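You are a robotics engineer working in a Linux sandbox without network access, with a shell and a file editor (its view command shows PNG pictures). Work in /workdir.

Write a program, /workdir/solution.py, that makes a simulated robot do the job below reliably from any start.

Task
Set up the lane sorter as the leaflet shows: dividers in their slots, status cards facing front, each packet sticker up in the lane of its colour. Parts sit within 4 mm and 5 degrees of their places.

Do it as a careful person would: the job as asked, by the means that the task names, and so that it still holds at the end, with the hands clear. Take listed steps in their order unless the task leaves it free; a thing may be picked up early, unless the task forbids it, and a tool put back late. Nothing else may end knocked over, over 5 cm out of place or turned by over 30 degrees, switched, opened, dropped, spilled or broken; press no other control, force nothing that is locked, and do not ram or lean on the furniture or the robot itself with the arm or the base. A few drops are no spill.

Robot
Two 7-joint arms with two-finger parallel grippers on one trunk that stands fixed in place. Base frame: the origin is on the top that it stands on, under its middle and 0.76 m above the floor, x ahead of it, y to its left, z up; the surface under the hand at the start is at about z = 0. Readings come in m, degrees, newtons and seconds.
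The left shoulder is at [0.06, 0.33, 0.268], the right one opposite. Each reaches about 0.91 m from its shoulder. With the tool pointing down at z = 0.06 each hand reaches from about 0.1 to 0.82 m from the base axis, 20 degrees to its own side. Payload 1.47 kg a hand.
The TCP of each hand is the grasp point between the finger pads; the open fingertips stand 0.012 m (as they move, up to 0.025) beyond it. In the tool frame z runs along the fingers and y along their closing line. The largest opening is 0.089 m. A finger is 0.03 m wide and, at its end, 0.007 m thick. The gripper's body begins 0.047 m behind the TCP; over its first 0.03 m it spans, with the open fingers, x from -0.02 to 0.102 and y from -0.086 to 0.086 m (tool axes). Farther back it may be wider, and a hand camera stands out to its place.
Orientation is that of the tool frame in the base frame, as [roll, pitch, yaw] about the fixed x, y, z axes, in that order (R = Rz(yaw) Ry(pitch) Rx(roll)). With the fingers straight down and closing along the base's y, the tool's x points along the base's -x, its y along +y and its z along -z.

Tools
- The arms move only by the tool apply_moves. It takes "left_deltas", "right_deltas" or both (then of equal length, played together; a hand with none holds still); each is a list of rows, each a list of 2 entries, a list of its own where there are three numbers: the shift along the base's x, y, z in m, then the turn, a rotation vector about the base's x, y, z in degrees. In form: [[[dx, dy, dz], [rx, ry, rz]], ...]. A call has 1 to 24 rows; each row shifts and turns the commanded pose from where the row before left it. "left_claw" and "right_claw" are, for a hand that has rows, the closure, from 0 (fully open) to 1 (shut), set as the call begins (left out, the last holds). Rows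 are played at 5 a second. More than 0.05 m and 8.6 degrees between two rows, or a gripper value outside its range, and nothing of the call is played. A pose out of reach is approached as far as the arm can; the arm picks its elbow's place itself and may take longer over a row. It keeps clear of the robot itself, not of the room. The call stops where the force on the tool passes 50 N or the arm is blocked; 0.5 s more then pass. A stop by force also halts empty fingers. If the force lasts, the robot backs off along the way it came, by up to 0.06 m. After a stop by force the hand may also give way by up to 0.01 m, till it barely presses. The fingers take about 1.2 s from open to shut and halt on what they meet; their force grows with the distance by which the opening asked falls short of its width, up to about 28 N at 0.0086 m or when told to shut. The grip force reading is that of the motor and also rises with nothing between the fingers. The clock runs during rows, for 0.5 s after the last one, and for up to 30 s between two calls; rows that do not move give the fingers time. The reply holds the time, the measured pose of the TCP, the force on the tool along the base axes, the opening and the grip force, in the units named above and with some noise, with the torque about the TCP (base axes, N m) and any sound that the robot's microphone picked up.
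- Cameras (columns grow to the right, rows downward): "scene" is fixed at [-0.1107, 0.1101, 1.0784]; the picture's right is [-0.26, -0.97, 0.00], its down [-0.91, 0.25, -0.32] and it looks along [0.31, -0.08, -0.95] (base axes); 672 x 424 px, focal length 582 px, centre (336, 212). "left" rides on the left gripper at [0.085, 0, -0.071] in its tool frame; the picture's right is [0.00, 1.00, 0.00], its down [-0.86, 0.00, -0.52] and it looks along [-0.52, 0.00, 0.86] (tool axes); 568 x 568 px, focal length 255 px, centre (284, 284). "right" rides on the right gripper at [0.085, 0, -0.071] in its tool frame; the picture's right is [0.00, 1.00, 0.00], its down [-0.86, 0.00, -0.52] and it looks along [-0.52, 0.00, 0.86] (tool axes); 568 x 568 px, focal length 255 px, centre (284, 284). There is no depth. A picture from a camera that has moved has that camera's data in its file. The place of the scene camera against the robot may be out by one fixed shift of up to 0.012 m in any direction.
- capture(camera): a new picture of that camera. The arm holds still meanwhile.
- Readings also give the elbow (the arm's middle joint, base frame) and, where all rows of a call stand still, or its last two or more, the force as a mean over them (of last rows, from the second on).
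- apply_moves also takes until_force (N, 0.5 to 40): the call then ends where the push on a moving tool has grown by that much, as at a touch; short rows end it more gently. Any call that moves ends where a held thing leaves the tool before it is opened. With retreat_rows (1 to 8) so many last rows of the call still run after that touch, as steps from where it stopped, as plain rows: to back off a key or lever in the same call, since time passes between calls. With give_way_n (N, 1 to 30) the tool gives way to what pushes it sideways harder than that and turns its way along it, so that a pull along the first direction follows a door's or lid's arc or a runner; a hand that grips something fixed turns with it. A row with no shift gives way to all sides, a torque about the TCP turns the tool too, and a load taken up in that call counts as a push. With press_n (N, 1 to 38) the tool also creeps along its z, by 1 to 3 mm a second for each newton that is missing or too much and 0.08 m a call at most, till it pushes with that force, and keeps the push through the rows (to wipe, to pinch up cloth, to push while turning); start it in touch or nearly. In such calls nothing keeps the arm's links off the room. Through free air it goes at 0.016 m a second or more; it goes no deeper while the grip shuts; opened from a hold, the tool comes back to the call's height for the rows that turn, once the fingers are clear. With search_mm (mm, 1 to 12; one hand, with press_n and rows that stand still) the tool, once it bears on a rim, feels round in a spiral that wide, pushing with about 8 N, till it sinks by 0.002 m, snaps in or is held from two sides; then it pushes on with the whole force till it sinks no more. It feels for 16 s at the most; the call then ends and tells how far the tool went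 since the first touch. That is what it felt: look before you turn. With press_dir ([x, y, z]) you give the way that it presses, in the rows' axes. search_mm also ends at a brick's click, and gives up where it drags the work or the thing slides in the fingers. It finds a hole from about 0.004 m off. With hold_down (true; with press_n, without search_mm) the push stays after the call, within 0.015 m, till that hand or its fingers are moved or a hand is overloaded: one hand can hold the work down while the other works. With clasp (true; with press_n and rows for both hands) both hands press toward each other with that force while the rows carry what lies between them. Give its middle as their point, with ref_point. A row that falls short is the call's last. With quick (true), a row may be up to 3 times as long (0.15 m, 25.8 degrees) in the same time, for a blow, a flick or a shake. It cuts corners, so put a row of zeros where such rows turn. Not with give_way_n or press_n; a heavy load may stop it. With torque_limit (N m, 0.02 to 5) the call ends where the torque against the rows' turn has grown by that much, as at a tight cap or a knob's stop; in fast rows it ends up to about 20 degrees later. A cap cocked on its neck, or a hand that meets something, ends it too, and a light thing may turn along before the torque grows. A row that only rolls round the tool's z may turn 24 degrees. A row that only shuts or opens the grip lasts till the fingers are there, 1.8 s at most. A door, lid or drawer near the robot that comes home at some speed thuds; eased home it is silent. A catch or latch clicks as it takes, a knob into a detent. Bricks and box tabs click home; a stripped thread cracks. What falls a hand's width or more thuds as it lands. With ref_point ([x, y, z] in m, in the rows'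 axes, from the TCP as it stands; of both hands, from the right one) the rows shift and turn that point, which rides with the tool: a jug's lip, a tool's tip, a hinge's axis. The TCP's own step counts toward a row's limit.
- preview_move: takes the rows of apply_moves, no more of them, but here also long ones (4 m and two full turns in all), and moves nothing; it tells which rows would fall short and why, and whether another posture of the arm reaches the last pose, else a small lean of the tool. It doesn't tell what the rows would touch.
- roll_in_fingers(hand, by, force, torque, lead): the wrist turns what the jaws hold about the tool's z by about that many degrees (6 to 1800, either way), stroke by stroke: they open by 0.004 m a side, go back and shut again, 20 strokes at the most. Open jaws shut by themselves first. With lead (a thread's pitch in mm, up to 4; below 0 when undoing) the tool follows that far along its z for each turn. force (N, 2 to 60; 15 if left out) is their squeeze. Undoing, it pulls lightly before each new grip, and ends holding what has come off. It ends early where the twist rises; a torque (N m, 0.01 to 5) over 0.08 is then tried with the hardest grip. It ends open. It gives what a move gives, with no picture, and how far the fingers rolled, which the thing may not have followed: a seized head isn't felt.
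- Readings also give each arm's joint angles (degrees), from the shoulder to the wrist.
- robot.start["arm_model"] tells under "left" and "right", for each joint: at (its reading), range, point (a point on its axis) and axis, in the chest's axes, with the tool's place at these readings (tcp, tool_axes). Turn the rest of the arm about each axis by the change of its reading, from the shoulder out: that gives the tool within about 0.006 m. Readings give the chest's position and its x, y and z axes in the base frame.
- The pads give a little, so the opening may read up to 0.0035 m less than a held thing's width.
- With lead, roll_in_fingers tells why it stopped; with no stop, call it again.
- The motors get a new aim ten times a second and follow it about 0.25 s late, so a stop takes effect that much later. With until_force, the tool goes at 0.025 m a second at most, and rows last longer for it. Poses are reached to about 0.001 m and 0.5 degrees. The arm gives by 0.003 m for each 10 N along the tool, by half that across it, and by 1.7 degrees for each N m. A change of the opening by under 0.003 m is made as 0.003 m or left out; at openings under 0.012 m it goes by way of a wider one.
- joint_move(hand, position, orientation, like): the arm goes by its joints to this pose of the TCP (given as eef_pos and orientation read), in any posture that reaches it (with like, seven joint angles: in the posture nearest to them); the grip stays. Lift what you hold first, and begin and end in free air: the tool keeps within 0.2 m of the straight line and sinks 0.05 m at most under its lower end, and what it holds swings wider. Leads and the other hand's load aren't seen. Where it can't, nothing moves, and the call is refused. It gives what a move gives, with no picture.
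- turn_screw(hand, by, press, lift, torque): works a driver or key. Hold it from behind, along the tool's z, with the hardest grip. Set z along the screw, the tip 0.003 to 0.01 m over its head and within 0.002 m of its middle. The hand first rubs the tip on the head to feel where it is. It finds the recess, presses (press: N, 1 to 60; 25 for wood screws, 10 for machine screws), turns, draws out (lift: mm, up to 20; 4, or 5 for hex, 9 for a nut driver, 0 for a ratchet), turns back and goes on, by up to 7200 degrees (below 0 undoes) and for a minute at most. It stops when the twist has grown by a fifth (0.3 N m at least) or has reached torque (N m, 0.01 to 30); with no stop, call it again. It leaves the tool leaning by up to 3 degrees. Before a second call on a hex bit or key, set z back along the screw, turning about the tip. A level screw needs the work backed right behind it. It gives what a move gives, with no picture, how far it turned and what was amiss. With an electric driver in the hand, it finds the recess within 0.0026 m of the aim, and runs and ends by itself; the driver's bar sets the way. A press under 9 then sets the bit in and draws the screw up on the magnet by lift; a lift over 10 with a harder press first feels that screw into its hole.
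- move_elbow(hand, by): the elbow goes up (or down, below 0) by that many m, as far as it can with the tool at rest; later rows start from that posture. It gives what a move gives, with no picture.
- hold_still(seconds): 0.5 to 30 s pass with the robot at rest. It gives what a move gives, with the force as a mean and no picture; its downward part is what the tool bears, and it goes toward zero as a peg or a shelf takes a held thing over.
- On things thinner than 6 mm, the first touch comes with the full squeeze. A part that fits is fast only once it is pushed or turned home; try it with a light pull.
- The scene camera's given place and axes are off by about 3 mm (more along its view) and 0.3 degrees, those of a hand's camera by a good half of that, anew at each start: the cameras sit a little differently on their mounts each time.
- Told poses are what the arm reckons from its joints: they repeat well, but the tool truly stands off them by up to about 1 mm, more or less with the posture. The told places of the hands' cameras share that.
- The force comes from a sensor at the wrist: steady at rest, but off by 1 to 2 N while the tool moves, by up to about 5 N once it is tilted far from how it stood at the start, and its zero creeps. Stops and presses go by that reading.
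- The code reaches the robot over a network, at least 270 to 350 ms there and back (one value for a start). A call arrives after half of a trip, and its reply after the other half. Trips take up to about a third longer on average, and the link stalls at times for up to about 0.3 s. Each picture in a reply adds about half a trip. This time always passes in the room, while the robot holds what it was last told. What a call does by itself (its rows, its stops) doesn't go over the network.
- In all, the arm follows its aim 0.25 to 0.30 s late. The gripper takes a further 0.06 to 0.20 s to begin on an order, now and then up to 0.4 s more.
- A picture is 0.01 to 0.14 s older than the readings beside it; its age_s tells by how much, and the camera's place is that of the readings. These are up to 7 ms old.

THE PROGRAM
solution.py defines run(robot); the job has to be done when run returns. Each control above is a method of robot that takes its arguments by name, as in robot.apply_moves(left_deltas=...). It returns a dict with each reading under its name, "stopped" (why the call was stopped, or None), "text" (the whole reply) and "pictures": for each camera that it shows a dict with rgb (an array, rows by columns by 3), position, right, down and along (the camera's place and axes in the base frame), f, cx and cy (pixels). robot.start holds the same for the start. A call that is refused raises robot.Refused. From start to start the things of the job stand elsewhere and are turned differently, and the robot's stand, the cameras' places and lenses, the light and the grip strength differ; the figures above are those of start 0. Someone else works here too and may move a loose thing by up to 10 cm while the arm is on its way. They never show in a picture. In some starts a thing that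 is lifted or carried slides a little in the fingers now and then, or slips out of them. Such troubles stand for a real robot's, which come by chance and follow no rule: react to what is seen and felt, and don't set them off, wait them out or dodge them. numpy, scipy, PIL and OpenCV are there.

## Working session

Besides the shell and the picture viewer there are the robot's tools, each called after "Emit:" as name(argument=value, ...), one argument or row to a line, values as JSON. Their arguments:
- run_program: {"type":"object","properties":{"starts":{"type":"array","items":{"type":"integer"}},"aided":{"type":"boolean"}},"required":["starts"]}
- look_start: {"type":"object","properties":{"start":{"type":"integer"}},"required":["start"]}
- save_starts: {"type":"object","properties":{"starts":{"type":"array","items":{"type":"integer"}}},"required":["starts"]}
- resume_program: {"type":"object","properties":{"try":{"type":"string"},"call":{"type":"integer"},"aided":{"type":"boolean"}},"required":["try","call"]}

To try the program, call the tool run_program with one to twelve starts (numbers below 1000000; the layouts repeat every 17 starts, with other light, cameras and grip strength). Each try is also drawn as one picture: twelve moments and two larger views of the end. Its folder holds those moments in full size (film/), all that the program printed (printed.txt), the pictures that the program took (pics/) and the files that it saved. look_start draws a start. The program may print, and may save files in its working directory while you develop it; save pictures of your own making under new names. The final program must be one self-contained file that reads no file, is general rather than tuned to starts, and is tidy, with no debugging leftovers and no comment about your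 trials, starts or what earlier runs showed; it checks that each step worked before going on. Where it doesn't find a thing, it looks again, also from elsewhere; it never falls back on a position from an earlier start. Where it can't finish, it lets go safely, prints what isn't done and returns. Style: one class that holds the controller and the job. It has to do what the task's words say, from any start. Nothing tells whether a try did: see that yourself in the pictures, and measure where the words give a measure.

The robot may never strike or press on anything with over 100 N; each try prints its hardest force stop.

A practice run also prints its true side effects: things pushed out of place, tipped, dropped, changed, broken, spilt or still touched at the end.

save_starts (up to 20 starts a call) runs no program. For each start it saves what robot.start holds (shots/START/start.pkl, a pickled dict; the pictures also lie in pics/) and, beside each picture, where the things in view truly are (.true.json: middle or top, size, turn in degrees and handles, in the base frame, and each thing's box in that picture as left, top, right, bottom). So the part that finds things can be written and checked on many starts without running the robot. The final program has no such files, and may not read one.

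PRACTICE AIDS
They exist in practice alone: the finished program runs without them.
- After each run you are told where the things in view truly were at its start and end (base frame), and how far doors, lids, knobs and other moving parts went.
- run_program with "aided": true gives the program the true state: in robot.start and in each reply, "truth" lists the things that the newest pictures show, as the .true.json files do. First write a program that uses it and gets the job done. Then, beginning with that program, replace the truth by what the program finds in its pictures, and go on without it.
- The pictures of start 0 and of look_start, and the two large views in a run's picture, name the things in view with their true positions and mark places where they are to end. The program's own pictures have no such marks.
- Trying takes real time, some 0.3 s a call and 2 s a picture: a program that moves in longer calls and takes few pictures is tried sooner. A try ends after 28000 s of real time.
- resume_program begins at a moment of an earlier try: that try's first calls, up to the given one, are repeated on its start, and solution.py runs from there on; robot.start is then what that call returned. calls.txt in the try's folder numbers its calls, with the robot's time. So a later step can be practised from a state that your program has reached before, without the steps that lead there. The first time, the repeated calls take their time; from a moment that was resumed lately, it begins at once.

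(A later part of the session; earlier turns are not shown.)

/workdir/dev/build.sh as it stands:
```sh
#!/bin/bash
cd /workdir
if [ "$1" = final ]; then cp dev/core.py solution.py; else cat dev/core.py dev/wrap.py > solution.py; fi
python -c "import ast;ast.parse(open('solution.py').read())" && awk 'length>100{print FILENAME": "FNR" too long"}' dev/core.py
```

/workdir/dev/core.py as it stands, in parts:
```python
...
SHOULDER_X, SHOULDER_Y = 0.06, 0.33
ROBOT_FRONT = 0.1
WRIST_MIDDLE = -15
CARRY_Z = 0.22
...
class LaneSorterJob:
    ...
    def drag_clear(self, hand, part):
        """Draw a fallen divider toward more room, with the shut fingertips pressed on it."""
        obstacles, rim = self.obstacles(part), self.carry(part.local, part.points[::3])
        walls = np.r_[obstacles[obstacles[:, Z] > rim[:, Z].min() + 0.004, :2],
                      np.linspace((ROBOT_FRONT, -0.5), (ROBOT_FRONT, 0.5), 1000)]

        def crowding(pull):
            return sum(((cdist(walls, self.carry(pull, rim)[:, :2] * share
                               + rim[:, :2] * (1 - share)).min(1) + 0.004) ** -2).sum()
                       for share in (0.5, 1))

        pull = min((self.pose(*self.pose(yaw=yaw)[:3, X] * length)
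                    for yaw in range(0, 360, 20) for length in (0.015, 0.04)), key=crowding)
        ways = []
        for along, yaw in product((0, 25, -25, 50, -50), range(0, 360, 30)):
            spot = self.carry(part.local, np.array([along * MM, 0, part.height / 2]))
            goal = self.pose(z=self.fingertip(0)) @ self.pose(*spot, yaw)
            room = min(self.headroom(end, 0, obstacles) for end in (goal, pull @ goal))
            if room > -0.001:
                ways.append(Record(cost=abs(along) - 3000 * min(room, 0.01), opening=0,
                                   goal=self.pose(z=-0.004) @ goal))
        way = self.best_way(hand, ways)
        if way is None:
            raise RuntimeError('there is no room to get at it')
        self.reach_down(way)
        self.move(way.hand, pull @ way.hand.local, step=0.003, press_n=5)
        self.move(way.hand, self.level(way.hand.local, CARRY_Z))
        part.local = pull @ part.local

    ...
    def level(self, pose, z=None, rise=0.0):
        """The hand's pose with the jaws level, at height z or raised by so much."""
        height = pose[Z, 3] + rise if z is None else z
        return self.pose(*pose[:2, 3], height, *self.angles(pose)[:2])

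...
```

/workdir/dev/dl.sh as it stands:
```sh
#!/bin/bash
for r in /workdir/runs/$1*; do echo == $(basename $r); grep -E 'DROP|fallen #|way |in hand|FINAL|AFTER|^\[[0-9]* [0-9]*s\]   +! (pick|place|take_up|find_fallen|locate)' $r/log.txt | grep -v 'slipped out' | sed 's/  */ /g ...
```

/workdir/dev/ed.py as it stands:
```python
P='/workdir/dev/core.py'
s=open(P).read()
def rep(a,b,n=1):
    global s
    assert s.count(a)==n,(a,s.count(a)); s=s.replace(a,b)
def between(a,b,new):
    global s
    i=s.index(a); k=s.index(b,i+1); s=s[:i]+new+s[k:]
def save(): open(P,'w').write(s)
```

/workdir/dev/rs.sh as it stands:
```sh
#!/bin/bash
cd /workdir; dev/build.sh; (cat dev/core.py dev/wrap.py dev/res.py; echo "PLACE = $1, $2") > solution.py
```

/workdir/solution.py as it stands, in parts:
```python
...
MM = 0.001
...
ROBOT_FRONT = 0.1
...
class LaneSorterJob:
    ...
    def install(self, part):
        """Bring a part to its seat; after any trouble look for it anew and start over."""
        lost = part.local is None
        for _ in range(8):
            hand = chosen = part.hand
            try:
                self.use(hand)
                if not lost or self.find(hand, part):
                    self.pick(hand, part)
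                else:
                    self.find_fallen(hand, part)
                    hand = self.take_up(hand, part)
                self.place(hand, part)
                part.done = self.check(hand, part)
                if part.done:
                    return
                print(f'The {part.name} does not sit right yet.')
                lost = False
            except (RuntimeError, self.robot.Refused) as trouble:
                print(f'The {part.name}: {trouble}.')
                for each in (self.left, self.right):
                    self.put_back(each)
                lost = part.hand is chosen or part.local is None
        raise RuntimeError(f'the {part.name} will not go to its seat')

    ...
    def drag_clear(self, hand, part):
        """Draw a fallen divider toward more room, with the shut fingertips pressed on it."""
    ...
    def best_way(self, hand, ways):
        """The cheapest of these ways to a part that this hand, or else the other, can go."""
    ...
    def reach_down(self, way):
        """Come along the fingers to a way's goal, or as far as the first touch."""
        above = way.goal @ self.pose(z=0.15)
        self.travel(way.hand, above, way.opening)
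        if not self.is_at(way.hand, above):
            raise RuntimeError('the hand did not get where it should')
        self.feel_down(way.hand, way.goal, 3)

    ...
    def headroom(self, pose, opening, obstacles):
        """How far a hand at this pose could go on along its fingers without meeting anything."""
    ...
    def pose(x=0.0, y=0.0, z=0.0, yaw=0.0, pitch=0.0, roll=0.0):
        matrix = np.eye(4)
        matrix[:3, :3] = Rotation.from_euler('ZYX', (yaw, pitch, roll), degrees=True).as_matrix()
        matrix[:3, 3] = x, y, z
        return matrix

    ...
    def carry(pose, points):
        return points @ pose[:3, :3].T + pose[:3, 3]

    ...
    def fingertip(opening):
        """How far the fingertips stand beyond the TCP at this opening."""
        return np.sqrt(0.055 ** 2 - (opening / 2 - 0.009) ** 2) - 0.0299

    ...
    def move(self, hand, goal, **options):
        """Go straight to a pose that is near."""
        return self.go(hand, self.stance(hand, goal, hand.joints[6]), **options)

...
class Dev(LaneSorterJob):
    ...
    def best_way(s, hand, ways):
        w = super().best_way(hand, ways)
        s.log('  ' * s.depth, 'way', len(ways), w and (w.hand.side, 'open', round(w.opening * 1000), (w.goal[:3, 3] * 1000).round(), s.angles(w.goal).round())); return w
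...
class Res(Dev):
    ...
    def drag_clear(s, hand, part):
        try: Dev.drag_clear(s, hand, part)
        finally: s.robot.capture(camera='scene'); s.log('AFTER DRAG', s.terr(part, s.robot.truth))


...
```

```bash
cd /workdir; awk '/> drag_clear/{c++} c==1' runs/024_start8/log.txt | head -32 | cut -c1-330; awk '/> take_up/{c++} c==1' runs/024_start8/log.txt | head -4 | cut -c1-330
```

```text
[101 720s]     > drag_clear left divider 3
[102 720s] PREVIEW left hand would fall short: row 3 (row 3: joint 2, 4 at its end (1 is at the shoulder); short by 0.076 m and 0.0 degrees; another posture of the arm reaches the last pose)
[103 720s] PREVIEW left hand would fall short: row 3 (row 3: joint 2, 4 at its end (1 is at the shoulder); short by 0.076 m and 0.0 degrees; another posture of the arm reaches the last pose)
[104 720s] PREVIEW left hand would fall short: row 3 (row 3: joint 2, 4 at its end (1 is at the shoulder); short by 0.076 m and 0.0 degrees; another posture of the arm reaches the last pose)
[105 720s] PREVIEW left hand would fall short: row 3 (row 3: joint 2, 4 at its end (1 is at the shoulder); short by 0.075 m and 0.0 degrees; no clear posture reaches the last pose from here; it does with the tool turned by [13.0, 8.0, 0.0] degrees about the base axes)
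[106 720s] PREVIEW left hand would fall short: row 3 (row 3: the arm would meet the robot's body; short by 0.121 m and 0.0 degrees; no clear posture reaches the last pose from here; it does with the tool turned by [0.0, 15.0, 0.0] degrees about the base axes)
[107 720s] PREVIEW left hand would fall short: row 2, 3 (row 2: the arm would meet the robot's body; short by 0.015 m and 0.0 degrees; no clear posture reaches the last pose from here; it does with the tool turned by [15.0, 26.0, 0.0] degrees about the base axes)
[108 720s] PREVIEW left hand would fall short: row 3, 4 (row 3: the arm would meet the robot's body; short by 0.023 m and 0.0 degrees; no clear posture reaches the last pose from here; it does with the tool turned by [-8.0, 29.0, 0.0] degrees about the base axes)
[109 720s] PREVIEW left hand would fall short: row 4 (row 4: joint 2, 4 at its end (1 is at the shoulder); short by 0.076 m and 0.0 degrees; no clear posture reaches the last pose from here; it does with the tool turned by [-14.0, 4.0, 0.0] degrees about the base axes)
[110 720s] PREVIEW left hand would fall short: row 3 (row 3: the arm would meet the robot's body; short by 0.123 m and 0.0 degrees; another posture of the arm reaches the last pose)
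[111 720s] PREVIEW left hand would fall short: row 3 (row 3: the arm would meet the robot's body; short by 0.119 m and 0.0 degrees; no clear posture reaches the last pose from here; it does with the tool turned by [-8.0, 13.0, 0.0] degrees about the base axes)
[112 720s] PREVIEW left hand would fall short: row 3 (row 3: joint 2, 4 at its end (1 is at the shoulder); short by 0.094 m and 0.0 degrees; another posture of the arm reaches the last pose)
[113 720s] PREVIEW left hand would fall short: row 3 (row 3: the arm would meet the robot's body; short by 0.137 m and 0.0 degrees; no clear posture reaches the last pose from here; it does with the tool turned by [11.0, 11.0, 0.0] degrees about the base axes)
[114 720s] PREVIEW right hand would fall short: row 2, 3 (row 2: the arm would meet the other arm; short by 0.005 m and 0.0 degrees; no clear posture reaches the last pose from here; it does with the tool turned by [11.0, 11.0, 0.0] degrees about the base axes)
[115 720s] PREVIEW right hand would fall short: row 2, 3 (row 2: the arm would meet the other arm; short by 0.023 m and 0.0 degrees; no clear posture reaches the last pose from here; it does with the tool turned by [15.0, 26.0, 0.0] degrees about the base axes)
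[116 720s] PREVIEW right hand would fall short: row 3, 4 (row 3: the arm would meet the other arm; short by 0.053 m and 0.0 degrees; no clear posture reaches the last pose from here)
[117 720s] PREVIEW right hand would fall short: row 2, 3 (row 2: the arm would meet the other arm; short by 0.023 m and 0.0 degrees; no clear posture reaches the last pose from here; it does with the tool turned by [26.0, 15.0, 0.0] degrees about the base axes)
[118 720s] PREVIEW right hand would fall short: row 3, 4 (row 3: the arm would meet the other arm; short by 0.067 m and 0.0 degrees; no clear posture reaches the last pose from here; it does with the tool turned by [29.0, 8.0, 0.0] degrees about the base axes)
[119 720s] PREVIEW right hand would fall short: row 3 (row 3: the arm would meet the other arm; short by 0.198 m and 0.0 degrees; no clear posture reaches the last pose from here; it does with the tool turned by [0.0, 15.0, 0.0] degrees about the base axes)
[120 720s] PREVIEW right hand would fall short: row 3, 4 (row 3: the arm would meet the other arm; short by 0.038 m and 0.0 degrees; no clear posture reaches the last pose from here; it does with the tool turned by [11.0, 11.0, 0.0] degrees about the base axes)
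[121 720s] PREVIEW right hand would fall short: row 4, 5 (row 4: the arm would meet the other arm; short by 0.022 m and 0.0 degrees; no clear posture reaches the last pose from here; it does with the tool turned by [26.0, 15.0, 0.0] degrees about the base axes)
[122 720s] PREVIEW right hand would fall short: row 3 (row 3: the arm would meet the other arm; short by 0.198 m and 0.0 degrees; no clear posture reaches the last pose from here; it does with the tool turned by [13.0, -8.0, 0.0] degrees about the base axes)
[123 720s] PREVIEW right hand would fall short: row 2, 3 (row 2: the arm would meet the other arm; short by 0.029 m and 0.0 degrees; no clear posture reaches the last pose from here; it does with the tool turned by [21.0, 21.0, 0.0] degrees about the base axes)
[124 720s] PREVIEW right hand would fall short: row 3 (row 3: the arm would meet the robot's body; short by 0.025 m and 0.0 degrees; no clear posture reaches the last pose from here; it does with the tool turned by [0.0, 15.0, 0.0] degrees about the base axes)
[125 720s] PREVIEW right hand would fall short: row 2, 3 (row 2: the arm would meet the other arm; short by 0.012 m and 0.0 degrees; no clear posture reaches the last pose from here; it does with the tool turned by [15.0, 26.0, 0.0] degrees about the base axes)
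[125 720s]        way 60 None
[125 720s]       ! drag_clear there is no room to get at it
[126 720s] AFTER DRAG err [ 0.4 -0.9 -0.5] 1.9
[126 720s]     ! take_up there is no room to get at it
[126 720s]   > put_back left
[126 720s]   > put_back right
[126 720s]   > locate left rack
[75 707s]   > take_up left divider 3
[76 707s] PREVIEW left hand would fall short: row 2, 3 (row 2: the arm would meet the robot's body; short by 0.061 m and 0.0 degrees; no clear posture reaches the last pose from here)
[77 707s] PREVIEW left hand would fall short: row 2, 3 (row 2: the arm would meet the robot's body; short by 0.061 m and 0.0 degrees; no clear posture reaches the last pose from here)
[78 707s] PREVIEW left hand would fall short: row 3, 4 (row 3: the arm would meet the robot's body; short by 0.031 m and 0.0 degrees; no clear posture reaches the last pose from here)
```

View /workdir/runs/024_start8/film.png

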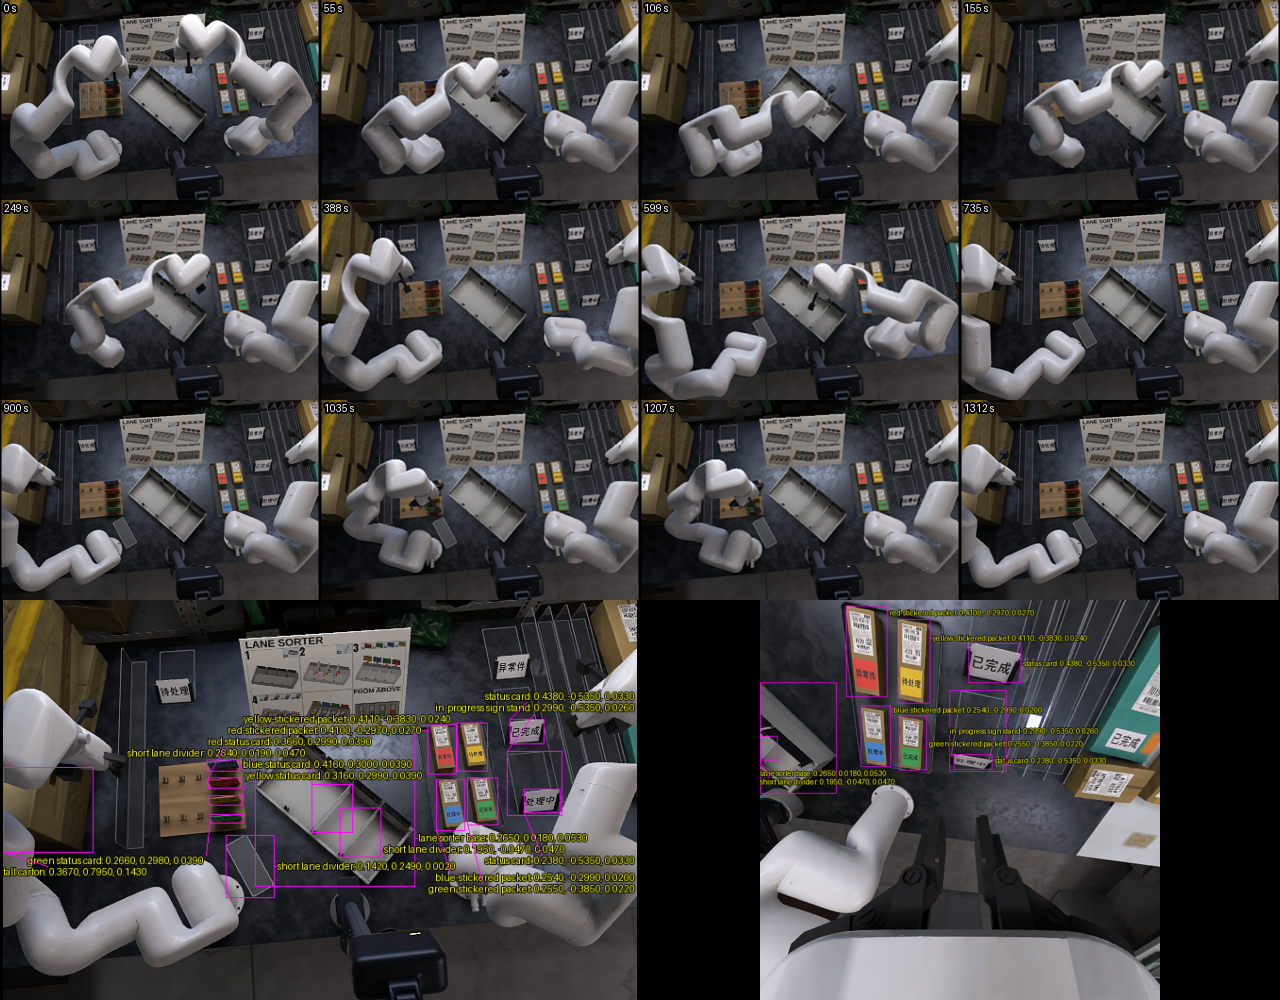

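```bash
cd /workdir/dev && python - <<'EOF'
import ed; from ed import *
between("    def drag_clear(self, hand, part):","    def best_way(",'''    def drag_clear(self, hand, part):
        """Draw a fallen divider toward more room, with the shut fingertips pressed on it."""
        obstacles, rim = self.obstacles(part), self.carry(part.local, part.points[::3])
        walls = np.r_[obstacles[obstacles[:, Z] > rim[:, Z].min() + 0.004, :2],
                      np.linspace((ROBOT_FRONT, -0.5), (ROBOT_FRONT, 0.5), 1000)]

        def crowding(shift):
            gaps = [cdist(walls, rim[:, :2] + share * shift).min(1) for share in (0.5, 1)]
            return np.sum((np.array(gaps) + 0.004) ** -2)

        shifts = [self.pose(yaw=yaw)[:2, X] * length
                  for yaw, length in product(range(0, 360, 20), (0.015, 0.04))]
        pull = self.pose(*min(shifts, key=crowding))
        ways = []
        for along, lean, yaw in product((0, 30, -30, 60, -60), (0, 28), range(0, 360, 30)):
            spot = self.carry(part.local, np.array([along * MM, 0, part.height / 2]))
            goal = self.pose(*spot, pitch=lean) @ self.pose(z=self.fingertip(0), yaw=yaw)
            room = min(self.headroom(end, 0, obstacles) for end in (goal, pull @ goal))
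            if room > -0.001:
                ways.append(Record(cost=abs(along) + lean - 3000 * min(room, 0.01), opening=0,
                                   goal=goal @ self.pose(z=-0.004)))
        way = self.best_way(hand, ways)
        if way is None:
            raise RuntimeError('there is no room to get at it')
        self.reach_down(way)
        self.move(way.hand, pull @ way.hand.local, step=0.003, press_n=5)
        self.move(way.hand, way.hand.local @ self.pose(z=0.1))
        part.local = pull @ part.local

''')
save()
EOF
cd ..; dev/rs.sh 0.16 0.27; sed -i 's/for _ in range(8):/for _ in range(5):/' solution.py
```

```text
(no output)
```

Emit:
resume_program(
  try="021_start8",
  call=364,
  aided=true,
)

```text
start 8: the program ran to its end; ended at 1078 s after 451 calls; force stops 0; side effects: none; picture: runs/026_start8/film.png
truly, at the start (base frame, m): lane sorter base middle [0.265, 0.018, 0.053], turned -136.0 degrees; short lane divider middle [0.34, 0.463, 0.042], turned -90.0 degrees; short lane divider middle [0.34, 0.418, 0.042], turned -90.0 degrees; short lane divider middle [0.34, 0.373, 0.042], turned -90.0 degrees; yellow status card middle [0.316, 0.299, 0.039], turned -90.0 degrees; blue status card middle [0.416, 0.3, 0.039], turned -90.0 degrees; green status card middle [0.266, 0.299, 0.039], turned -90.0 degrees; red status card middle [0.366, 0.3, 0.039], turned -90.0 degrees; yellow-stickered packet middle [0.411, -0.383, 0.024], turned -89.0 degrees; blue-stickered packet middle [0.254, -0.299, 0.02], turned -89.0 degrees; green-stickered packet middle [0.255, -0.385, 0.022], turned -89.0 degrees; red-stickered packet middle [0.41, -0.297, 0.027], turned -89.0 degrees; lane sorter leaflet middle [0.593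, 0.002, 0.133], turned -91.0 degrees; divider rack middle [0.34, 0.368, 0.014], turned -90.0 degrees; packet tray middle [0.332, -0.341, 0.007], turned -89.0 degrees
truly, at the end (base frame, m): lane sorter base middle [0.265, 0.018, 0.053], turned -136.0 degrees; short lane divider middle [0.136, 0.25, 0.002], turned 166.0 degrees; short lane divider middle [0.264, 0.019, 0.047], turned -136.0 degrees; short lane divider middle [0.195, -0.047, 0.047], turned -136.0 degrees; yellow status card middle [0.316, 0.299, 0.039], turned -89.0 degrees; blue status card middle [0.416, 0.3, 0.039], turned -89.0 degrees; green status card middle [0.266, 0.298, 0.039], turned -89.0 degrees; red status card middle [0.366, 0.299, 0.039], turned -89.0 degrees; yellow-stickered packet middle [0.411, -0.383, 0.024], turned -89.0 degrees; blue-stickered packet middle [0.254, -0.299, 0.02], turned -89.0 degrees; green-stickered packet middle [0.255, -0.385, 0.022], turned -89.0 degrees; red-stickered packet middle [0.41, -0.297, 0.027], turned -89.0 degrees; status card middle [0.238, -0.535, 0.033], turned -90.0 degrees; in-progress sign stand middle [0.299, -0.535, 0.026], turned -90.0 degrees; status card middle [0.438, -0.535, 0.033], turned -90.0 degrees; tall carton middle [0.367, 0.795, 0.143], turned -97.0 degrees
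Lanes from left to right: yellow, blue, green, red
The divider 3: there is no room to get at it.
The divider 3: it needed more room.
The divider 3: there is no room to get at it.
The divider 3: there is no room to get at it.
The divider 3: there is no room to get at it.
Stopped the divider 3 will not go to its seat
```

```bash
cd /workdir; dev/dl.sh 026; awk '/> drag_clear/{c++} c==1' runs/026_start8/log.txt | head -22 | cut -c1-260
```

```text
== 026_start8
[75] fallen #14 0.76 [-250.8 71.4 1. ] [71.5 0. 90. ] err [ 0.4 -1. -0.6]
[101] way 15 None
[125] way 60 None
[126] AFTER DRAG err [ 0.4 -1. -0.6] 2.1
[126] ! take_up there is no room to get at it
[159] fallen #22 0.77 [-250.6 71.5 1.8] [71.3 0. 90. ] err [ 0.7 -0.2 -0.5]
[185] way 15 None
[187] way 62 ('left', 'open', 0, array([ 98., 224., 20.]), array([90., 0., 28.]))
[197] AFTER DRAG err [-30.6 -0.2 -13.9] 128.9
[197] ! take_up it needed more room
[232] fallen #30 0.74 [-255. 67.1 1.1] [71.2 0. 90. ] err [-0.4 -0.9 -0. ]
[258] way 16 None
[282] way 60 None
[283] AFTER DRAG err [-0.4 -0.9 -0. ] 128.8
[283] ! take_up there is no room to get at it
[316] fallen #38 0.74 [-255. 67.5 1.6] [71. 0. 90.] err [ 0. -0.4 -0.2]
[342] way 17 None
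[366] way 60 None
[367] AFTER DRAG err [ 0. -0.4 -0.2] 128.6
[367] ! take_up there is no room to get at it
[400] fallen #46 0.75 [-255.1 67.1 1.9] [71.2 0. 90. ] err [-0.3 -0.1 -0.1]
[426] way 17 None
[450] way 60 None
[451] AFTER DRAG err [-0.3 -0.1 -0.1] 128.8
[451] ! take_up there is no room to get at it
[101 722s]     > drag_clear left divider 3
[102 722s] PREVIEW left hand would fall short: row 3 (row 3: joint 2, 4 at its end (1 is at the shoulder); short by 0.069 m and 0.0 degrees; another posture of the arm reaches the last pose)
[103 722s] PREVIEW left hand would fall short: row 3 (row 3: joint 2, 4 at its end (1 is at the shoulder); short by 0.068 m and 0.0 degrees; another posture of the arm reaches the last pose)
[104 722s] PREVIEW left hand would fall short: row 3 (row 3: joint 2, 4 at its end (1 is at the shoulder); short by 0.069 m and 0.0 degrees; another posture of the arm reaches the last pose)
[105 722s] PREVIEW left hand would fall short: row 3 (row 3: joint 2, 4 at its end (1 is at the shoulder); short by 0.067 m and 0.0 degrees; another posture of the arm reaches the last pose)
[106 722s] PREVIEW left hand would fall short: row 3 (row 3: joint 2, 4 at its end (1 is at the shoulder); short by 0.07 m and 0.0 degrees; no clear posture reaches the last pose from here; it does with the tool turned by [0.0, 15.0, 0.0] degrees about the bas
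[107 722s] PREVIEW left hand would fall short: row 2, 3 (row 2: the arm would meet the robot's body; short by 0.008 m and 0.0 degrees; no clear posture reaches the last pose from here; it does with the tool turned by [8.0, 13.0, 0.0] degrees about the base axe
[108 722s] PREVIEW left hand would fall short: row 4 (row 4: the arm would meet the robot's body; short by 0.197 m and 0.0 degrees; no clear posture reaches the last pose from here; it does with the tool turned by [8.0, 13.0, 0.0] degrees about the base axes)
[109 722s] PREVIEW left hand would fall short: row 4 (row 4: joint 2, 4 at its end (1 is at the shoulder); short by 0.07 m and 0.0 degrees; another posture of the arm reaches the last pose)
[110 722s] PREVIEW left hand would fall short: row 4 (row 4: joint 2, 4 at its end (1 is at the shoulder); short by 0.067 m and 0.0 degrees; no clear posture reaches the last pose from here; it does with the tool turned by [0.0, 15.0, 0.0] degrees about the ba
[111 722s] PREVIEW left hand would fall short: row 3 (row 3: the arm would meet the robot's body; short by 0.123 m and 0.0 degrees; another posture of the arm reaches the last pose)
[112 722s] PREVIEW left hand would fall short: row 3 (row 3: the arm would meet the robot's body; short by 0.124 m and 0.0 degrees; another posture of the arm reaches the last pose)
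[113 722s] PREVIEW left hand would fall short: row 3 (row 3: joint 2, 4 at its end (1 is at the shoulder); short by 0.091 m and 0.0 degrees; another posture of the arm reaches the last pose)
[114 722s] PREVIEW right hand would fall short: row 2, 3 (row 2: the arm would meet the other arm; short by 0.005 m and 0.0 degrees; no clear posture reaches the last pose from here; it does with the tool turned by [11.0, 11.0, 0.0] degrees about the base axes
[115 722s] PREVIEW right hand would fall short: row 2, 3 (row 2: the arm would meet the other arm; short by 0.022 m and 0.0 degrees; no clear posture reaches the last pose from here; it does with the tool turned by [15.0, 26.0, 0.0] degrees about the base axes
[116 722s] PREVIEW right hand would fall short: row 3, 4 (row 3: the arm would meet the other arm; short by 0.052 m and 0.0 degrees; no clear posture reaches the last pose from here)
[117 722s] PREVIEW right hand would fall short: row 2, 3 (row 2: the arm would meet the other arm; short by 0.023 m and 0.0 degrees; no clear posture reaches the last pose from here; it does with the tool turned by [26.0, 15.0, 0.0] degrees about the base axes
[118 722s] PREVIEW right hand would fall short: row 3, 4 (row 3: the arm would meet the other arm; short by 0.068 m and 0.0 degrees; no clear posture reaches the last pose from here; it does with the tool turned by [29.0, 8.0, 0.0] degrees about the base axes)
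[119 722s] PREVIEW right hand would fall short: row 3 (row 3: the arm would meet the other arm; short by 0.192 m and 0.0 degrees; no clear posture reaches the last pose from here; it does with the tool turned by [0.0, 15.0, 0.0] degrees about the base axes)
[120 722s] PREVIEW right hand would fall short: row 3, 4 (row 3: the arm would meet the other arm; short by 0.038 m and 0.0 degrees; no clear posture reaches the last pose from here; it does with the tool turned by [11.0, 11.0, 0.0] degrees about the base axes
[121 722s] PREVIEW right hand would fall short: row 4, 5 (row 4: the arm would meet the other arm; short by 0.022 m and 0.0 degrees; no clear posture reaches the last pose from here; it does with the tool turned by [26.0, 15.0, 0.0] degrees about the base axes
[122 722s] PREVIEW right hand would fall short: row 3 (row 3: the arm would meet the other arm; short by 0.197 m and 0.0 degrees; no clear posture reaches the last pose from here; it does with the tool turned by [13.0, -8.0, 0.0] degrees about the base axes)
```

```bash
cd /workdir/dev && python - <<'EOF'
import ed; from ed import *
rep("""        walls = np.r_[obstacles[obstacles[:, Z] > rim[:, Z].min() + 0.004, :2],
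                      np.linspace((ROBOT_FRONT, -0.5), (ROBOT_FRONT, 0.5), 1000)]
""","""        walls = obstacles[obstacles[:, Z] > rim[:, Z].min() + 0.004, :2]
""")
rep("ROBOT_FRONT = 0.1\n","")
rep("for along, lean, yaw in product((0, 30, -30, 60, -60), (0, 28), range(0, 360, 30)):","for along, yaw in product((0, 25, -25, 50, -50), range(0, 360, 30)):")
rep("goal = self.pose(*spot, pitch=lean) @ self.pose(z=self.fingertip(0), yaw=yaw)","goal = self.pose(*spot, yaw) @ self.pose(z=self.fingertip(0))")
rep("abs(along) + lean - 3000","abs(along) - 3000")
rep("""        self.move(way.hand, way.hand.local @ self.pose(z=0.1))
        part.local = pull""","""        self.move(way.hand, self.level(way.hand.local, CARRY_Z))
        part.local = pull""")
rep("for _ in range(8):\n            hand = chosen","for _ in range(10):\n            hand = chosen")
save()
EOF
cd ..; dev/build.sh
```

```text
(no output)
```

Emit:
run_program(
  starts=[41,62,63,64,65,69,72,77],
  aided=true,
)

```text
start 41: the program ran to its end; ended at 950 s after 629 calls; force stops 0; side effects: none; picture: runs/027_start41/film.png
truly, at the start (base frame, m): lane sorter base middle [0.364, -0.039, 0.053], turned -95.0 degrees; short lane divider middle [0.34, 0.405, 0.042], turned -90.0 degrees; short lane divider middle [0.34, 0.36, 0.042], turned -90.0 degrees; short lane divider middle [0.34, 0.315, 0.042], turned -90.0 degrees; yellow status card middle [0.315, 0.242, 0.039], turned -90.0 degrees; blue status card middle [0.415, 0.242, 0.039], turned -90.0 degrees; green status card middle [0.265, 0.242, 0.039], turned -90.0 degrees; red status card middle [0.365, 0.242, 0.039], turned -90.0 degrees; yellow-stickered packet middle [0.428, -0.419, 0.024], turned -81.0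 degrees; blue-stickered packet middle [0.261, -0.357, 0.02], turned -81.0 degrees; green-stickered packet middle [0.274, -0.442, 0.022], turned -81.0 degrees; red-stickered packet middle [0.415, -0.333, 0.027], turned -81.0 degrees; lane sorter leaflet middle [0.581, -0.03, 0.133], turned -90.0 degrees; divider rack middle [0.34, 0.31, 0.014], turned -90.0 degrees; packet tray middle [0.345, -0.388, 0.007], turned -81.0 degrees
truly, at the end (base frame, m): lane sorter base middle [0.364, -0.039, 0.053], turned -95.0 degrees; short lane divider middle [0.37, 0.056, 0.047], turned -95.0 degrees; short lane divider middle [0.363, -0.038, 0.047], turned -95.0 degrees; short lane divider middle [0.355, -0.133, 0.047], turned -95.0 degrees; yellow status card middle [0.459, 0.097, 0.105], turned -95.0 degrees; blue status card middle [0.451, 0.003, 0.105], turned -95.0 degrees; green status card middle [0.444, -0.093, 0.105], turned -95.0 degrees; red status card middle [0.437, -0.187, 0.105], turned -95.0 degrees; yellow-stickered packet middle [0.373, 0.104, 0.034], turned -94.0 degrees; blue-stickered packet middle [0.366, 0.009, 0.03], turned -95.0 degrees; green-stickered packet middle [0.357, -0.086, 0.032], turned -95.0 degrees; red-stickered packet middle [0.35, -0.18, 0.037], turned -94.0 degrees; tall carton middle [0.367, 0.745, 0.143], turned -97.0 degrees; status card middle [0.238, -0.585, 0.033], turned -90.0 degrees; big yellow-taped carton middle [0.602, 0.747, 0.387], turned -102.0 degrees; in-progress sign stand middle [0.299, -0.585, 0.026], turned -90.0 degrees
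Lanes from left to right: yellow, blue, green, red
The divider 3: it slipped out of the fingers.
The divider 3: it needed more room.
The red packet: it is not between the fingers.
The blue packet: it slipped out of the fingers.
The lane sorter is set up.

start 62: the program ran to its end; ended at 789 s after 604 calls; force stops 0; side effects: none; picture: runs/027_start62/film.png
truly, at the start (base frame, m): lane sorter base middle [0.232, -0.04, 0.053], turned -63.0 degrees; short lane divider middle [0.29, 0.405, 0.042], turned -90.0 degrees; short lane divider middle [0.29, 0.36, 0.042], turned -90.0 degrees; short lane divider middle [0.29, 0.315, 0.042], turned -90.0 degrees; yellow status card middle [0.265, 0.242, 0.039], turned -90.0 degrees; blue status card middle [0.365, 0.242, 0.039], turned -90.0 degrees; green status card middle [0.215, 0.242, 0.039], turned -90.0 degrees; red status card middle [0.315, 0.242, 0.039], turned -90.0 degrees; yellow-stickered packet middle [0.39, -0.432, 0.024], turned -94.0 degrees; blue-stickered packet middle [0.241, -0.335, 0.02], turned -94.0 degrees; green-stickered packet middle [0.235, -0.42, 0.022], turned -94.0 degrees; red-stickered packet middle [0.397, -0.346, 0.027], turned -94.0 degrees; lane sorter leaflet middle [0.531, -0.023, 0.133], turned -88.0 degrees; divider rack middle [0.29, 0.31, 0.014], turned -90.0 degrees; status card middle [0.602, 0.378, 0.033], turned -91.0 degrees; left end divider middle [0.445, 0.494, 0.045], turned -91.0 degrees
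truly, at the end (base frame, m): lane sorter base middle [0.232, -0.04, 0.053], turned -63.0 degrees; short lane divider middle [0.189, 0.045, 0.047], turned -63.0 degrees; short lane divider middle [0.231, -0.04, 0.047], turned -63.0 degrees; short lane divider middle [0.275, -0.124, 0.047], turned -63.0 degrees; yellow status card middle [0.242, 0.125, 0.105], turned -63.0 degrees; blue status card middle [0.285, 0.04, 0.105], turned -63.0 degrees; green status card middle [0.328, -0.043, 0.105], turned -63.0 degrees; red status card middle [0.372, -0.128, 0.105], turned -63.0 degrees; yellow-stickered packet middle [0.166, 0.089, 0.034], turned -63.0 degrees; blue-stickered packet middle [0.209, 0.005, 0.03], turned -63.0 degrees; green-stickered packet middle [0.253, -0.081, 0.032], turned -62.0 degrees; red-stickered packet middle [0.296, -0.165, 0.037], turned -63.0 degrees; tall carton middle [0.317, 0.745, 0.143], turned -97.0 degrees; status card middle [0.388, -0.585, 0.033], turned -90.0 degrees; status card middle [0.188, -0.585, 0.033], turned -90.0 degrees; left end divider middle [0.445, 0.494, 0.045], turned -91.0 degrees
Lanes from left to right: yellow, blue, green, red
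The blue packet does not sit right yet.
The blue packet: the fingers met something.
The blue packet: the fingers met something.
The blue packet: the fingers met something.
The blue packet: the fingers met something.
The blue packet: the fingers met something.
The blue packet: the fingers met something.
The blue packet: the fingers met something.
The blue packet: the fingers met something.
The blue packet: the fingers met something.
Stopped: the blue packet will not go to its seat.
Not done: blue packet

start 63: the program ran to its end; ended at 606 s after 463 calls; force stops 0; side effects: none; picture: runs/027_start63/film.png
truly, at the start (base frame, m): lane sorter base middle [0.276, -0.091, 0.053], turned -98.0 degrees; short lane divider middle [0.34, 0.355, 0.042], turned -90.0 degrees; short lane divider middle [0.34, 0.31, 0.042], turned -90.0 degrees; short lane divider middle [0.34, 0.265, 0.042], turned -90.0 degrees; yellow status card middle [0.315, 0.192, 0.039], turned -90.0 degrees; blue status card middle [0.415, 0.192, 0.039], turned -90.0 degrees; green status card middle [0.265, 0.192, 0.039], turned -90.0 degrees; red status card middle [0.365, 0.192, 0.039], turned -90.0 degrees; yellow-stickered packet middle [0.41, -0.483, 0.024], turned -97.0 degrees; blue-stickered packet middle [0.266, -0.378, 0.02], turned -97.0 degrees; green-stickered packet middle [0.255, -0.463, 0.022], turned -97.0 degrees; red-stickered packet middle [0.421, -0.398, 0.027], turned -97.0 degrees; lane sorter leaflet middle [0.58, -0.069, 0.133], turned -92.0 degrees; divider rack middle [0.34, 0.26, 0.014], turned -90.0 degrees; packet tray middle [0.338, -0.43, 0.007], turned -97.0 degrees; status card middle [0.652, 0.328, 0.033], turned -91.0 degrees
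truly, at the end (base frame, m): lane sorter base middle [0.276, -0.091, 0.053], turned -98.0 degrees; short lane divider middle [0.288, 0.003, 0.047], turned -98.0 degrees; short lane divider middle [0.276, -0.091, 0.047], turned -98.0 degrees; short lane divider middle [0.262, -0.185, 0.047], turned -98.0 degrees; yellow status card middle [0.38, 0.038, 0.105], turned -98.0 degrees; blue status card middle [0.366, -0.055, 0.105], turned -98.0 degrees; green status card middle [0.353, -0.15, 0.105], turned -98.0 degrees; red status card middle [0.339, -0.244, 0.105], turned -98.0 degrees; yellow-stickered packet middle [0.295, 0.05, 0.034], turned -98.0 degrees; blue-stickered packet middle [0.282, -0.044, 0.03], turned -98.0 degrees; green-stickered packet middle [0.268, -0.139, 0.032], turned -98.0 degrees; red-stickered packet middle [0.254, -0.232, 0.037], turned -98.0 degrees; tall carton middle [0.367, 0.695, 0.143], turned -97.0 degrees; status card middle [0.238, -0.635, 0.033], turned -90.0 degrees; packet tray middle [0.338, -0.43, 0.007], turned -97.0 degrees; in-progress sign stand middle [0.299, -0.635, 0.026], turned -90.0 degrees
Lanes from left to right: yellow, blue, green, red
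The red packet: it is not between the fingers.
The lane sorter is set up.

start 64: the program ran to its end; ended at 762 s after 574 calls; force stops 0; side effects: none; picture: runs/027_start64/film.png
truly, at the start (base frame, m): lane sorter base middle [0.199, 0.01, 0.053], turned 99.0 degrees; short lane divider middle [0.34, 0.455, 0.042], turned -90.0 degrees; short lane divider middle [0.34, 0.41, 0.042], turned -90.0 degrees; short lane divider middle [0.34, 0.365, 0.042], turned -90.0 degrees; yellow status card middle [0.315, 0.292, 0.039], turned -90.0 degrees; blue status card middle [0.415, 0.292, 0.039], turned -90.0 degrees; green status card middle [0.265, 0.292, 0.039], turned -90.0 degrees; red status card middle [0.365, 0.292, 0.039], turned -90.0 degrees; yellow-stickered packet middle [0.442, -0.385, 0.024], turned -91.0 degrees; blue-stickered packet middle [0.287, -0.298, 0.02], turned -91.0 degrees; green-stickered packet middle [0.286, -0.383, 0.022], turned -91.0 degrees; red-stickered packet middle [0.443, -0.299, 0.027], turned -91.0 degrees; lane sorter leaflet middle [0.513, 0.001, 0.133], turned -101.0 degrees; divider rack middle [0.34, 0.36, 0.014], turned -90.0 degrees; left end divider middle [0.495, 0.544, 0.045], turned -91.0 degrees; status card middle [0.652, 0.429, 0.033], turned -91.0 degrees
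truly, at the end (base frame, m): lane sorter base middle [0.198, 0.01, 0.053], turned 99.0 degrees; short lane divider middle [0.214, -0.084, 0.047], turned 99.0 degrees; short lane divider middle [0.199, 0.01, 0.047], turned 99.0 degrees; short lane divider middle [0.185, 0.104, 0.047], turned 99.0 degrees; yellow status card middle [0.137, -0.144, 0.105], turned 99.0 degrees; blue status card middle [0.123, -0.05, 0.105], turned 98.0 degrees; green status card middle [0.107, 0.045, 0.105], turned 99.0 degrees; red status card middle [0.093, 0.137, 0.105], turned 99.0 degrees; yellow-stickered packet middle [0.222, -0.13, 0.034], turned 99.0 degrees; blue-stickered packet middle [0.208, -0.037, 0.03], turned 98.0 degrees; green-stickered packet middle [0.193, 0.057, 0.032], turned 99.0 degrees; red-stickered packet middle [0.178, 0.152, 0.037], turned 99.0 degrees; status card middle [0.238, -0.535, 0.033], turned -90.0 degrees; in-progress sign stand middle [0.299, -0.535, 0.026], turned -90.0 degrees; status card middle [0.438, -0.535, 0.033], turned -90.0 degrees; tall carton middle [0.367, 0.795, 0.143], turned -97.0 degrees
Lanes from left to right: yellow, blue, green, red
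The yellow card: the hand did not get where it should.
The green packet: it slipped out of the fingers.
The green packet: it slipped out of the fingers.
The lane sorter is set up.

start 65: the program ran to its end; ended at 648 s after 468 calls; force stops 0; side effects: none; picture: runs/027_start65/film.png
truly, at the start (base frame, m): lane sorter base middle [0.26, -0.043, 0.053], turned 104.0 degrees; short lane divider middle [0.29, 0.405, 0.042], turned -90.0 degrees; short lane divider middle [0.29, 0.36, 0.042], turned -90.0 degrees; short lane divider middle [0.29, 0.315, 0.042], turned -90.0 degrees; yellow status card middle [0.265, 0.242, 0.039], turned -90.0 degrees; blue status card middle [0.365, 0.242, 0.039], turned -90.0 degrees; green status card middle [0.215, 0.242, 0.039], turned -90.0 degrees; red status card middle [0.315, 0.242, 0.039], turned -90.0 degrees; yellow-stickered packet middle [0.458, -0.431, 0.024], turned -89.0 degrees; blue-stickered packet middle [0.301, -0.347, 0.02], turned -89.0 degrees; green-stickered packet middle [0.302, -0.433, 0.022], turned -89.0 degrees; red-stickered packet middle [0.457, -0.345, 0.027], turned -89.0 degrees; lane sorter leaflet middle [0.529, -0.006, 0.133], turned -94.0 degrees; divider rack middle [0.29, 0.31, 0.014], turned -90.0 degrees; status card middle [0.602, 0.378, 0.033], turned -91.0 degrees; left end divider middle [0.445, 0.494, 0.045], turned -91.0 degrees
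truly, at the end (base frame, m): lane sorter base middle [0.26, -0.043, 0.053], turned 104.0 degrees; short lane divider middle [0.285, -0.135, 0.047], turned 104.0 degrees; short lane divider middle [0.261, -0.043, 0.047], turned 104.0 degrees; short lane divider middle [0.237, 0.049, 0.047], turned 104.0 degrees; yellow status card middle [0.214, -0.201, 0.105], turned 104.0 degrees; blue status card middle [0.191, -0.11, 0.105], turned 105.0 degrees; green status card middle [0.166, -0.018, 0.105], turned 104.0 degrees; red status card middle [0.143, 0.074, 0.105], turned 105.0 degrees; yellow-stickered packet middle [0.296, -0.18, 0.034], turned 104.0 degrees; blue-stickered packet middle [0.273, -0.088, 0.03], turned 104.0 degrees; green-stickered packet middle [0.25, 0.004, 0.032], turned 105.0 degrees; red-stickered packet middle [0.226, 0.096, 0.037], turned 104.0 degrees; tall carton middle [0.316, 0.749, 0.143], turned -98.0 degrees; status card middle [0.388, -0.585, 0.033], turned -90.0 degrees; status card middle [0.188, -0.585, 0.033], turned -90.0 degrees; left end divider middle [0.445, 0.494, 0.045], turned -91.0 degrees
Lanes from left to right: yellow, blue, green, red
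The yellow card did not come to rest in its seat; lifting it again.
The lane sorter is set up.

start 69: the program ran to its end; ended at 651 s after 493 calls; force stops 0; side effects: none; picture: runs/027_start69/film.png
truly, at the start (base frame, m): lane sorter base middle [0.241, -0.033, 0.053], turned -101.0 degrees; short lane divider middle [0.257, 0.411, 0.042], turned -89.0 degrees; short lane divider middle [0.257, 0.366, 0.042], turned -89.0 degrees; short lane divider middle [0.258, 0.321, 0.042], turned -89.0 degrees; yellow status card middle [0.234, 0.248, 0.039], turned -89.0 degrees; blue status card middle [0.334, 0.249, 0.039], turned -89.0 degrees; green status card middle [0.184, 0.248, 0.039], turned -89.0 degrees; red status card middle [0.284, 0.249, 0.039], turned -89.0 degrees; yellow-stickered packet middle [0.403, -0.431, 0.024], turned -91.0 degrees; blue-stickered packet middle [0.25, -0.342, 0.02], turned -91.0 degrees; green-stickered packet middle [0.248, -0.428, 0.022], turned -91.0 degrees; red-stickered packet middle [0.406, -0.346, 0.027], turned -91.0 degrees; lane sorter leaflet middle [0.513, -0.041, 0.133], turned -93.0 degrees; status card middle [0.602, 0.379, 0.033], turned -91.0 degrees; left end divider middle [0.445, 0.494, 0.045], turned -91.0 degrees; divider rack middle [0.258, 0.316, 0.014], turned -89.0 degrees
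truly, at the end (base frame, m): lane sorter base middle [0.241, -0.033, 0.053], turned -101.0 degrees; short lane divider middle [0.258, 0.06, 0.047], turned -101.0 degrees; short lane divider middle [0.241, -0.033, 0.047], turned -101.0 degrees; short lane divider middle [0.222, -0.126, 0.047], turned -101.0 degrees; yellow status card middle [0.351, 0.09, 0.105], turned -101.0 degrees; blue status card middle [0.333, -0.002, 0.105], turned -101.0 degrees; green status card middle [0.314, -0.097, 0.105], turned -101.0 degrees; red status card middle [0.297, -0.189, 0.105], turned -101.0 degrees; yellow-stickered packet middle [0.267, 0.108, 0.034], turned -101.0 degrees; blue-stickered packet middle [0.249, 0.015, 0.03], turned -101.0 degrees; green-stickered packet middle [0.231, -0.08, 0.032], turned -101.0 degrees; red-stickered packet middle [0.212, -0.172, 0.037], turned -101.0 degrees; big yellow-taped carton middle [0.553, 0.747, 0.387], turned -102.0 degrees; tall carton middle [0.318, 0.748, 0.143], turned -97.0 degrees; status card middle [0.388, -0.585, 0.033], turned -90.0 degrees; status card middle [0.188, -0.585, 0.033], turned -90.0 degrees
Lanes from left to right: yellow, blue, green, red
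The green card: the fingers met something.
The lane sorter is set up.

start 72: the program ran to its end; ended at 714 s after 516 calls; force stops 0; side effects: none; picture: runs/027_start72/film.png
truly, at the start (base frame, m): lane sorter base middle [0.259, -0.1, 0.053], turned -81.0 degrees; short lane divider middle [0.381, 0.358, 0.042], turned -91.0 degrees; short lane divider middle [0.38, 0.313, 0.042], turned -91.0 degrees; short lane divider middle [0.38, 0.268, 0.042], turned -91.0 degrees; yellow status card middle [0.353, 0.196, 0.039], turned -91.0 degrees; blue status card middle [0.453, 0.194, 0.039], turned -91.0 degrees; green status card middle [0.303, 0.196, 0.039], turned -91.0 degrees; red status card middle [0.403, 0.195, 0.039], turned -91.0 degrees; yellow-stickered packet middle [0.484, -0.472, 0.024], turned -90.0 degrees; blue-stickered packet middle [0.329, -0.385, 0.02], turned -90.0 degrees; green-stickered packet middle [0.328, -0.471, 0.022], turned -90.0 degrees; red-stickered packet middle [0.485, -0.386, 0.027], turned -90.0 degrees; divider rack middle [0.38, 0.263, 0.014], turned -91.0 degrees; lane sorter leaflet middle [0.571, -0.093, 0.133], turned -92.0 degrees; status card middle [0.652, 0.328, 0.033], turned -91.0 degrees; packet tray middle [0.407, -0.428, 0.007], turned -90.0 degrees
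truly, at the end (base frame, m): lane sorter base middle [0.259, -0.1, 0.053], turned -81.0 degrees; short lane divider middle [0.244, -0.006, 0.047], turned -81.0 degrees; short lane divider middle [0.258, -0.1, 0.047], turned -81.0 degrees; short lane divider middle [0.271, -0.194, 0.047], turned -81.0 degrees; yellow status card middle [0.32, 0.054, 0.105], turned -81.0 degrees; blue status card middle [0.334, -0.04, 0.105], turned -81.0 degrees; green status card middle [0.348, -0.134, 0.105], turned -81.0 degrees; red status card middle [0.363, -0.228, 0.105], turned -81.0 degrees; yellow-stickered packet middle [0.236, 0.041, 0.034], turned -81.0 degrees; blue-stickered packet middle [0.25, -0.053, 0.03], turned -81.0 degrees; green-stickered packet middle [0.264, -0.146, 0.032], turned -81.0 degrees; red-stickered packet middle [0.279, -0.24, 0.037], turned -81.0 degrees; tall carton middle [0.367, 0.695, 0.143], turned -97.0 degrees; status card middle [0.238, -0.635, 0.033], turned -90.0 degrees; in-progress sign stand middle [0.299, -0.635, 0.026], turned -90.0 degrees; status card middle [0.438, -0.635, 0.033], turned -90.0 degrees
Lanes from left to right: yellow, blue, green, red
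The divider 2: it slipped out of the fingers.
The lane sorter is set up.

start 77: the program ran to its end; ended at 665 s after 460 calls; force stops 0; side effects: none; picture: runs/027_start77/film.png
truly, at the start (base frame, m): lane sorter base middle [0.271, 0.013, 0.053], turned 123.0 degrees; short lane divider middle [0.34, 0.455, 0.042], turned -90.0 degrees; short lane divider middle [0.34, 0.41, 0.042], turned -90.0 degrees; short lane divider middle [0.34, 0.365, 0.042], turned -90.0 degrees; yellow status card middle [0.315, 0.292, 0.039], turned -90.0 degrees; blue status card middle [0.415, 0.292, 0.039], turned -90.0 degrees; green status card middle [0.265, 0.292, 0.039], turned -90.0 degrees; red status card middle [0.365, 0.292, 0.039], turned -90.0 degrees; yellow-stickered packet middle [0.463, -0.357, 0.024], turned -90.0 degrees; blue-stickered packet middle [0.307, -0.271, 0.02], turned -90.0 degrees; green-stickered packet middle [0.307, -0.357, 0.022], turned -90.0 degrees; red-stickered packet middle [0.463, -0.271, 0.027], turned -90.0 degrees; divider rack middle [0.34, 0.36, 0.014], turned -90.0 degrees; lane sorter leaflet middle [0.581, 0.035, 0.133], turned -87.0 degrees; packet tray middle [0.385, -0.314, 0.007], turned -90.0 degrees; status card middle [0.652, 0.428, 0.033], turned -91.0 degrees
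truly, at the end (base frame, m): lane sorter base middle [0.271, 0.013, 0.053], turned 123.0 degrees; short lane divider middle [0.325, -0.065, 0.047], turned 123.0 degrees; short lane divider middle [0.272, 0.014, 0.047], turned 124.0 degrees; short lane divider middle [0.22, 0.093, 0.047], turned 124.0 degrees; yellow status card middle [0.28, -0.151, 0.105], turned 123.0 degrees; blue status card middle [0.228, -0.073, 0.105], turned 124.0 degrees; green status card middle [0.174, 0.007, 0.105], turned 123.0 degrees; red status card middle [0.123, 0.085, 0.105], turned 123.0 degrees; yellow-stickered packet middle [0.351, -0.104, 0.034], turned 124.0 degrees; blue-stickered packet middle [0.298, -0.025, 0.03], turned 124.0 degrees; green-stickered packet middle [0.247, 0.054, 0.032], turned 124.0 degrees; red-stickered packet middle [0.194, 0.134, 0.037], turned 123.0 degrees; status card middle [0.238, -0.535, 0.033], turned -90.0 degrees; in-progress sign stand middle [0.299, -0.535, 0.026], turned -90.0 degrees; status card middle [0.438, -0.535, 0.033], turned -90.0 degrees; tall carton middle [0.367, 0.795, 0.143], turned -97.0 degrees
Lanes from left to right: yellow, blue, green, red
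The yellow card did not come to rest in its seat; lifting it again.
The lane sorter is set up.
```

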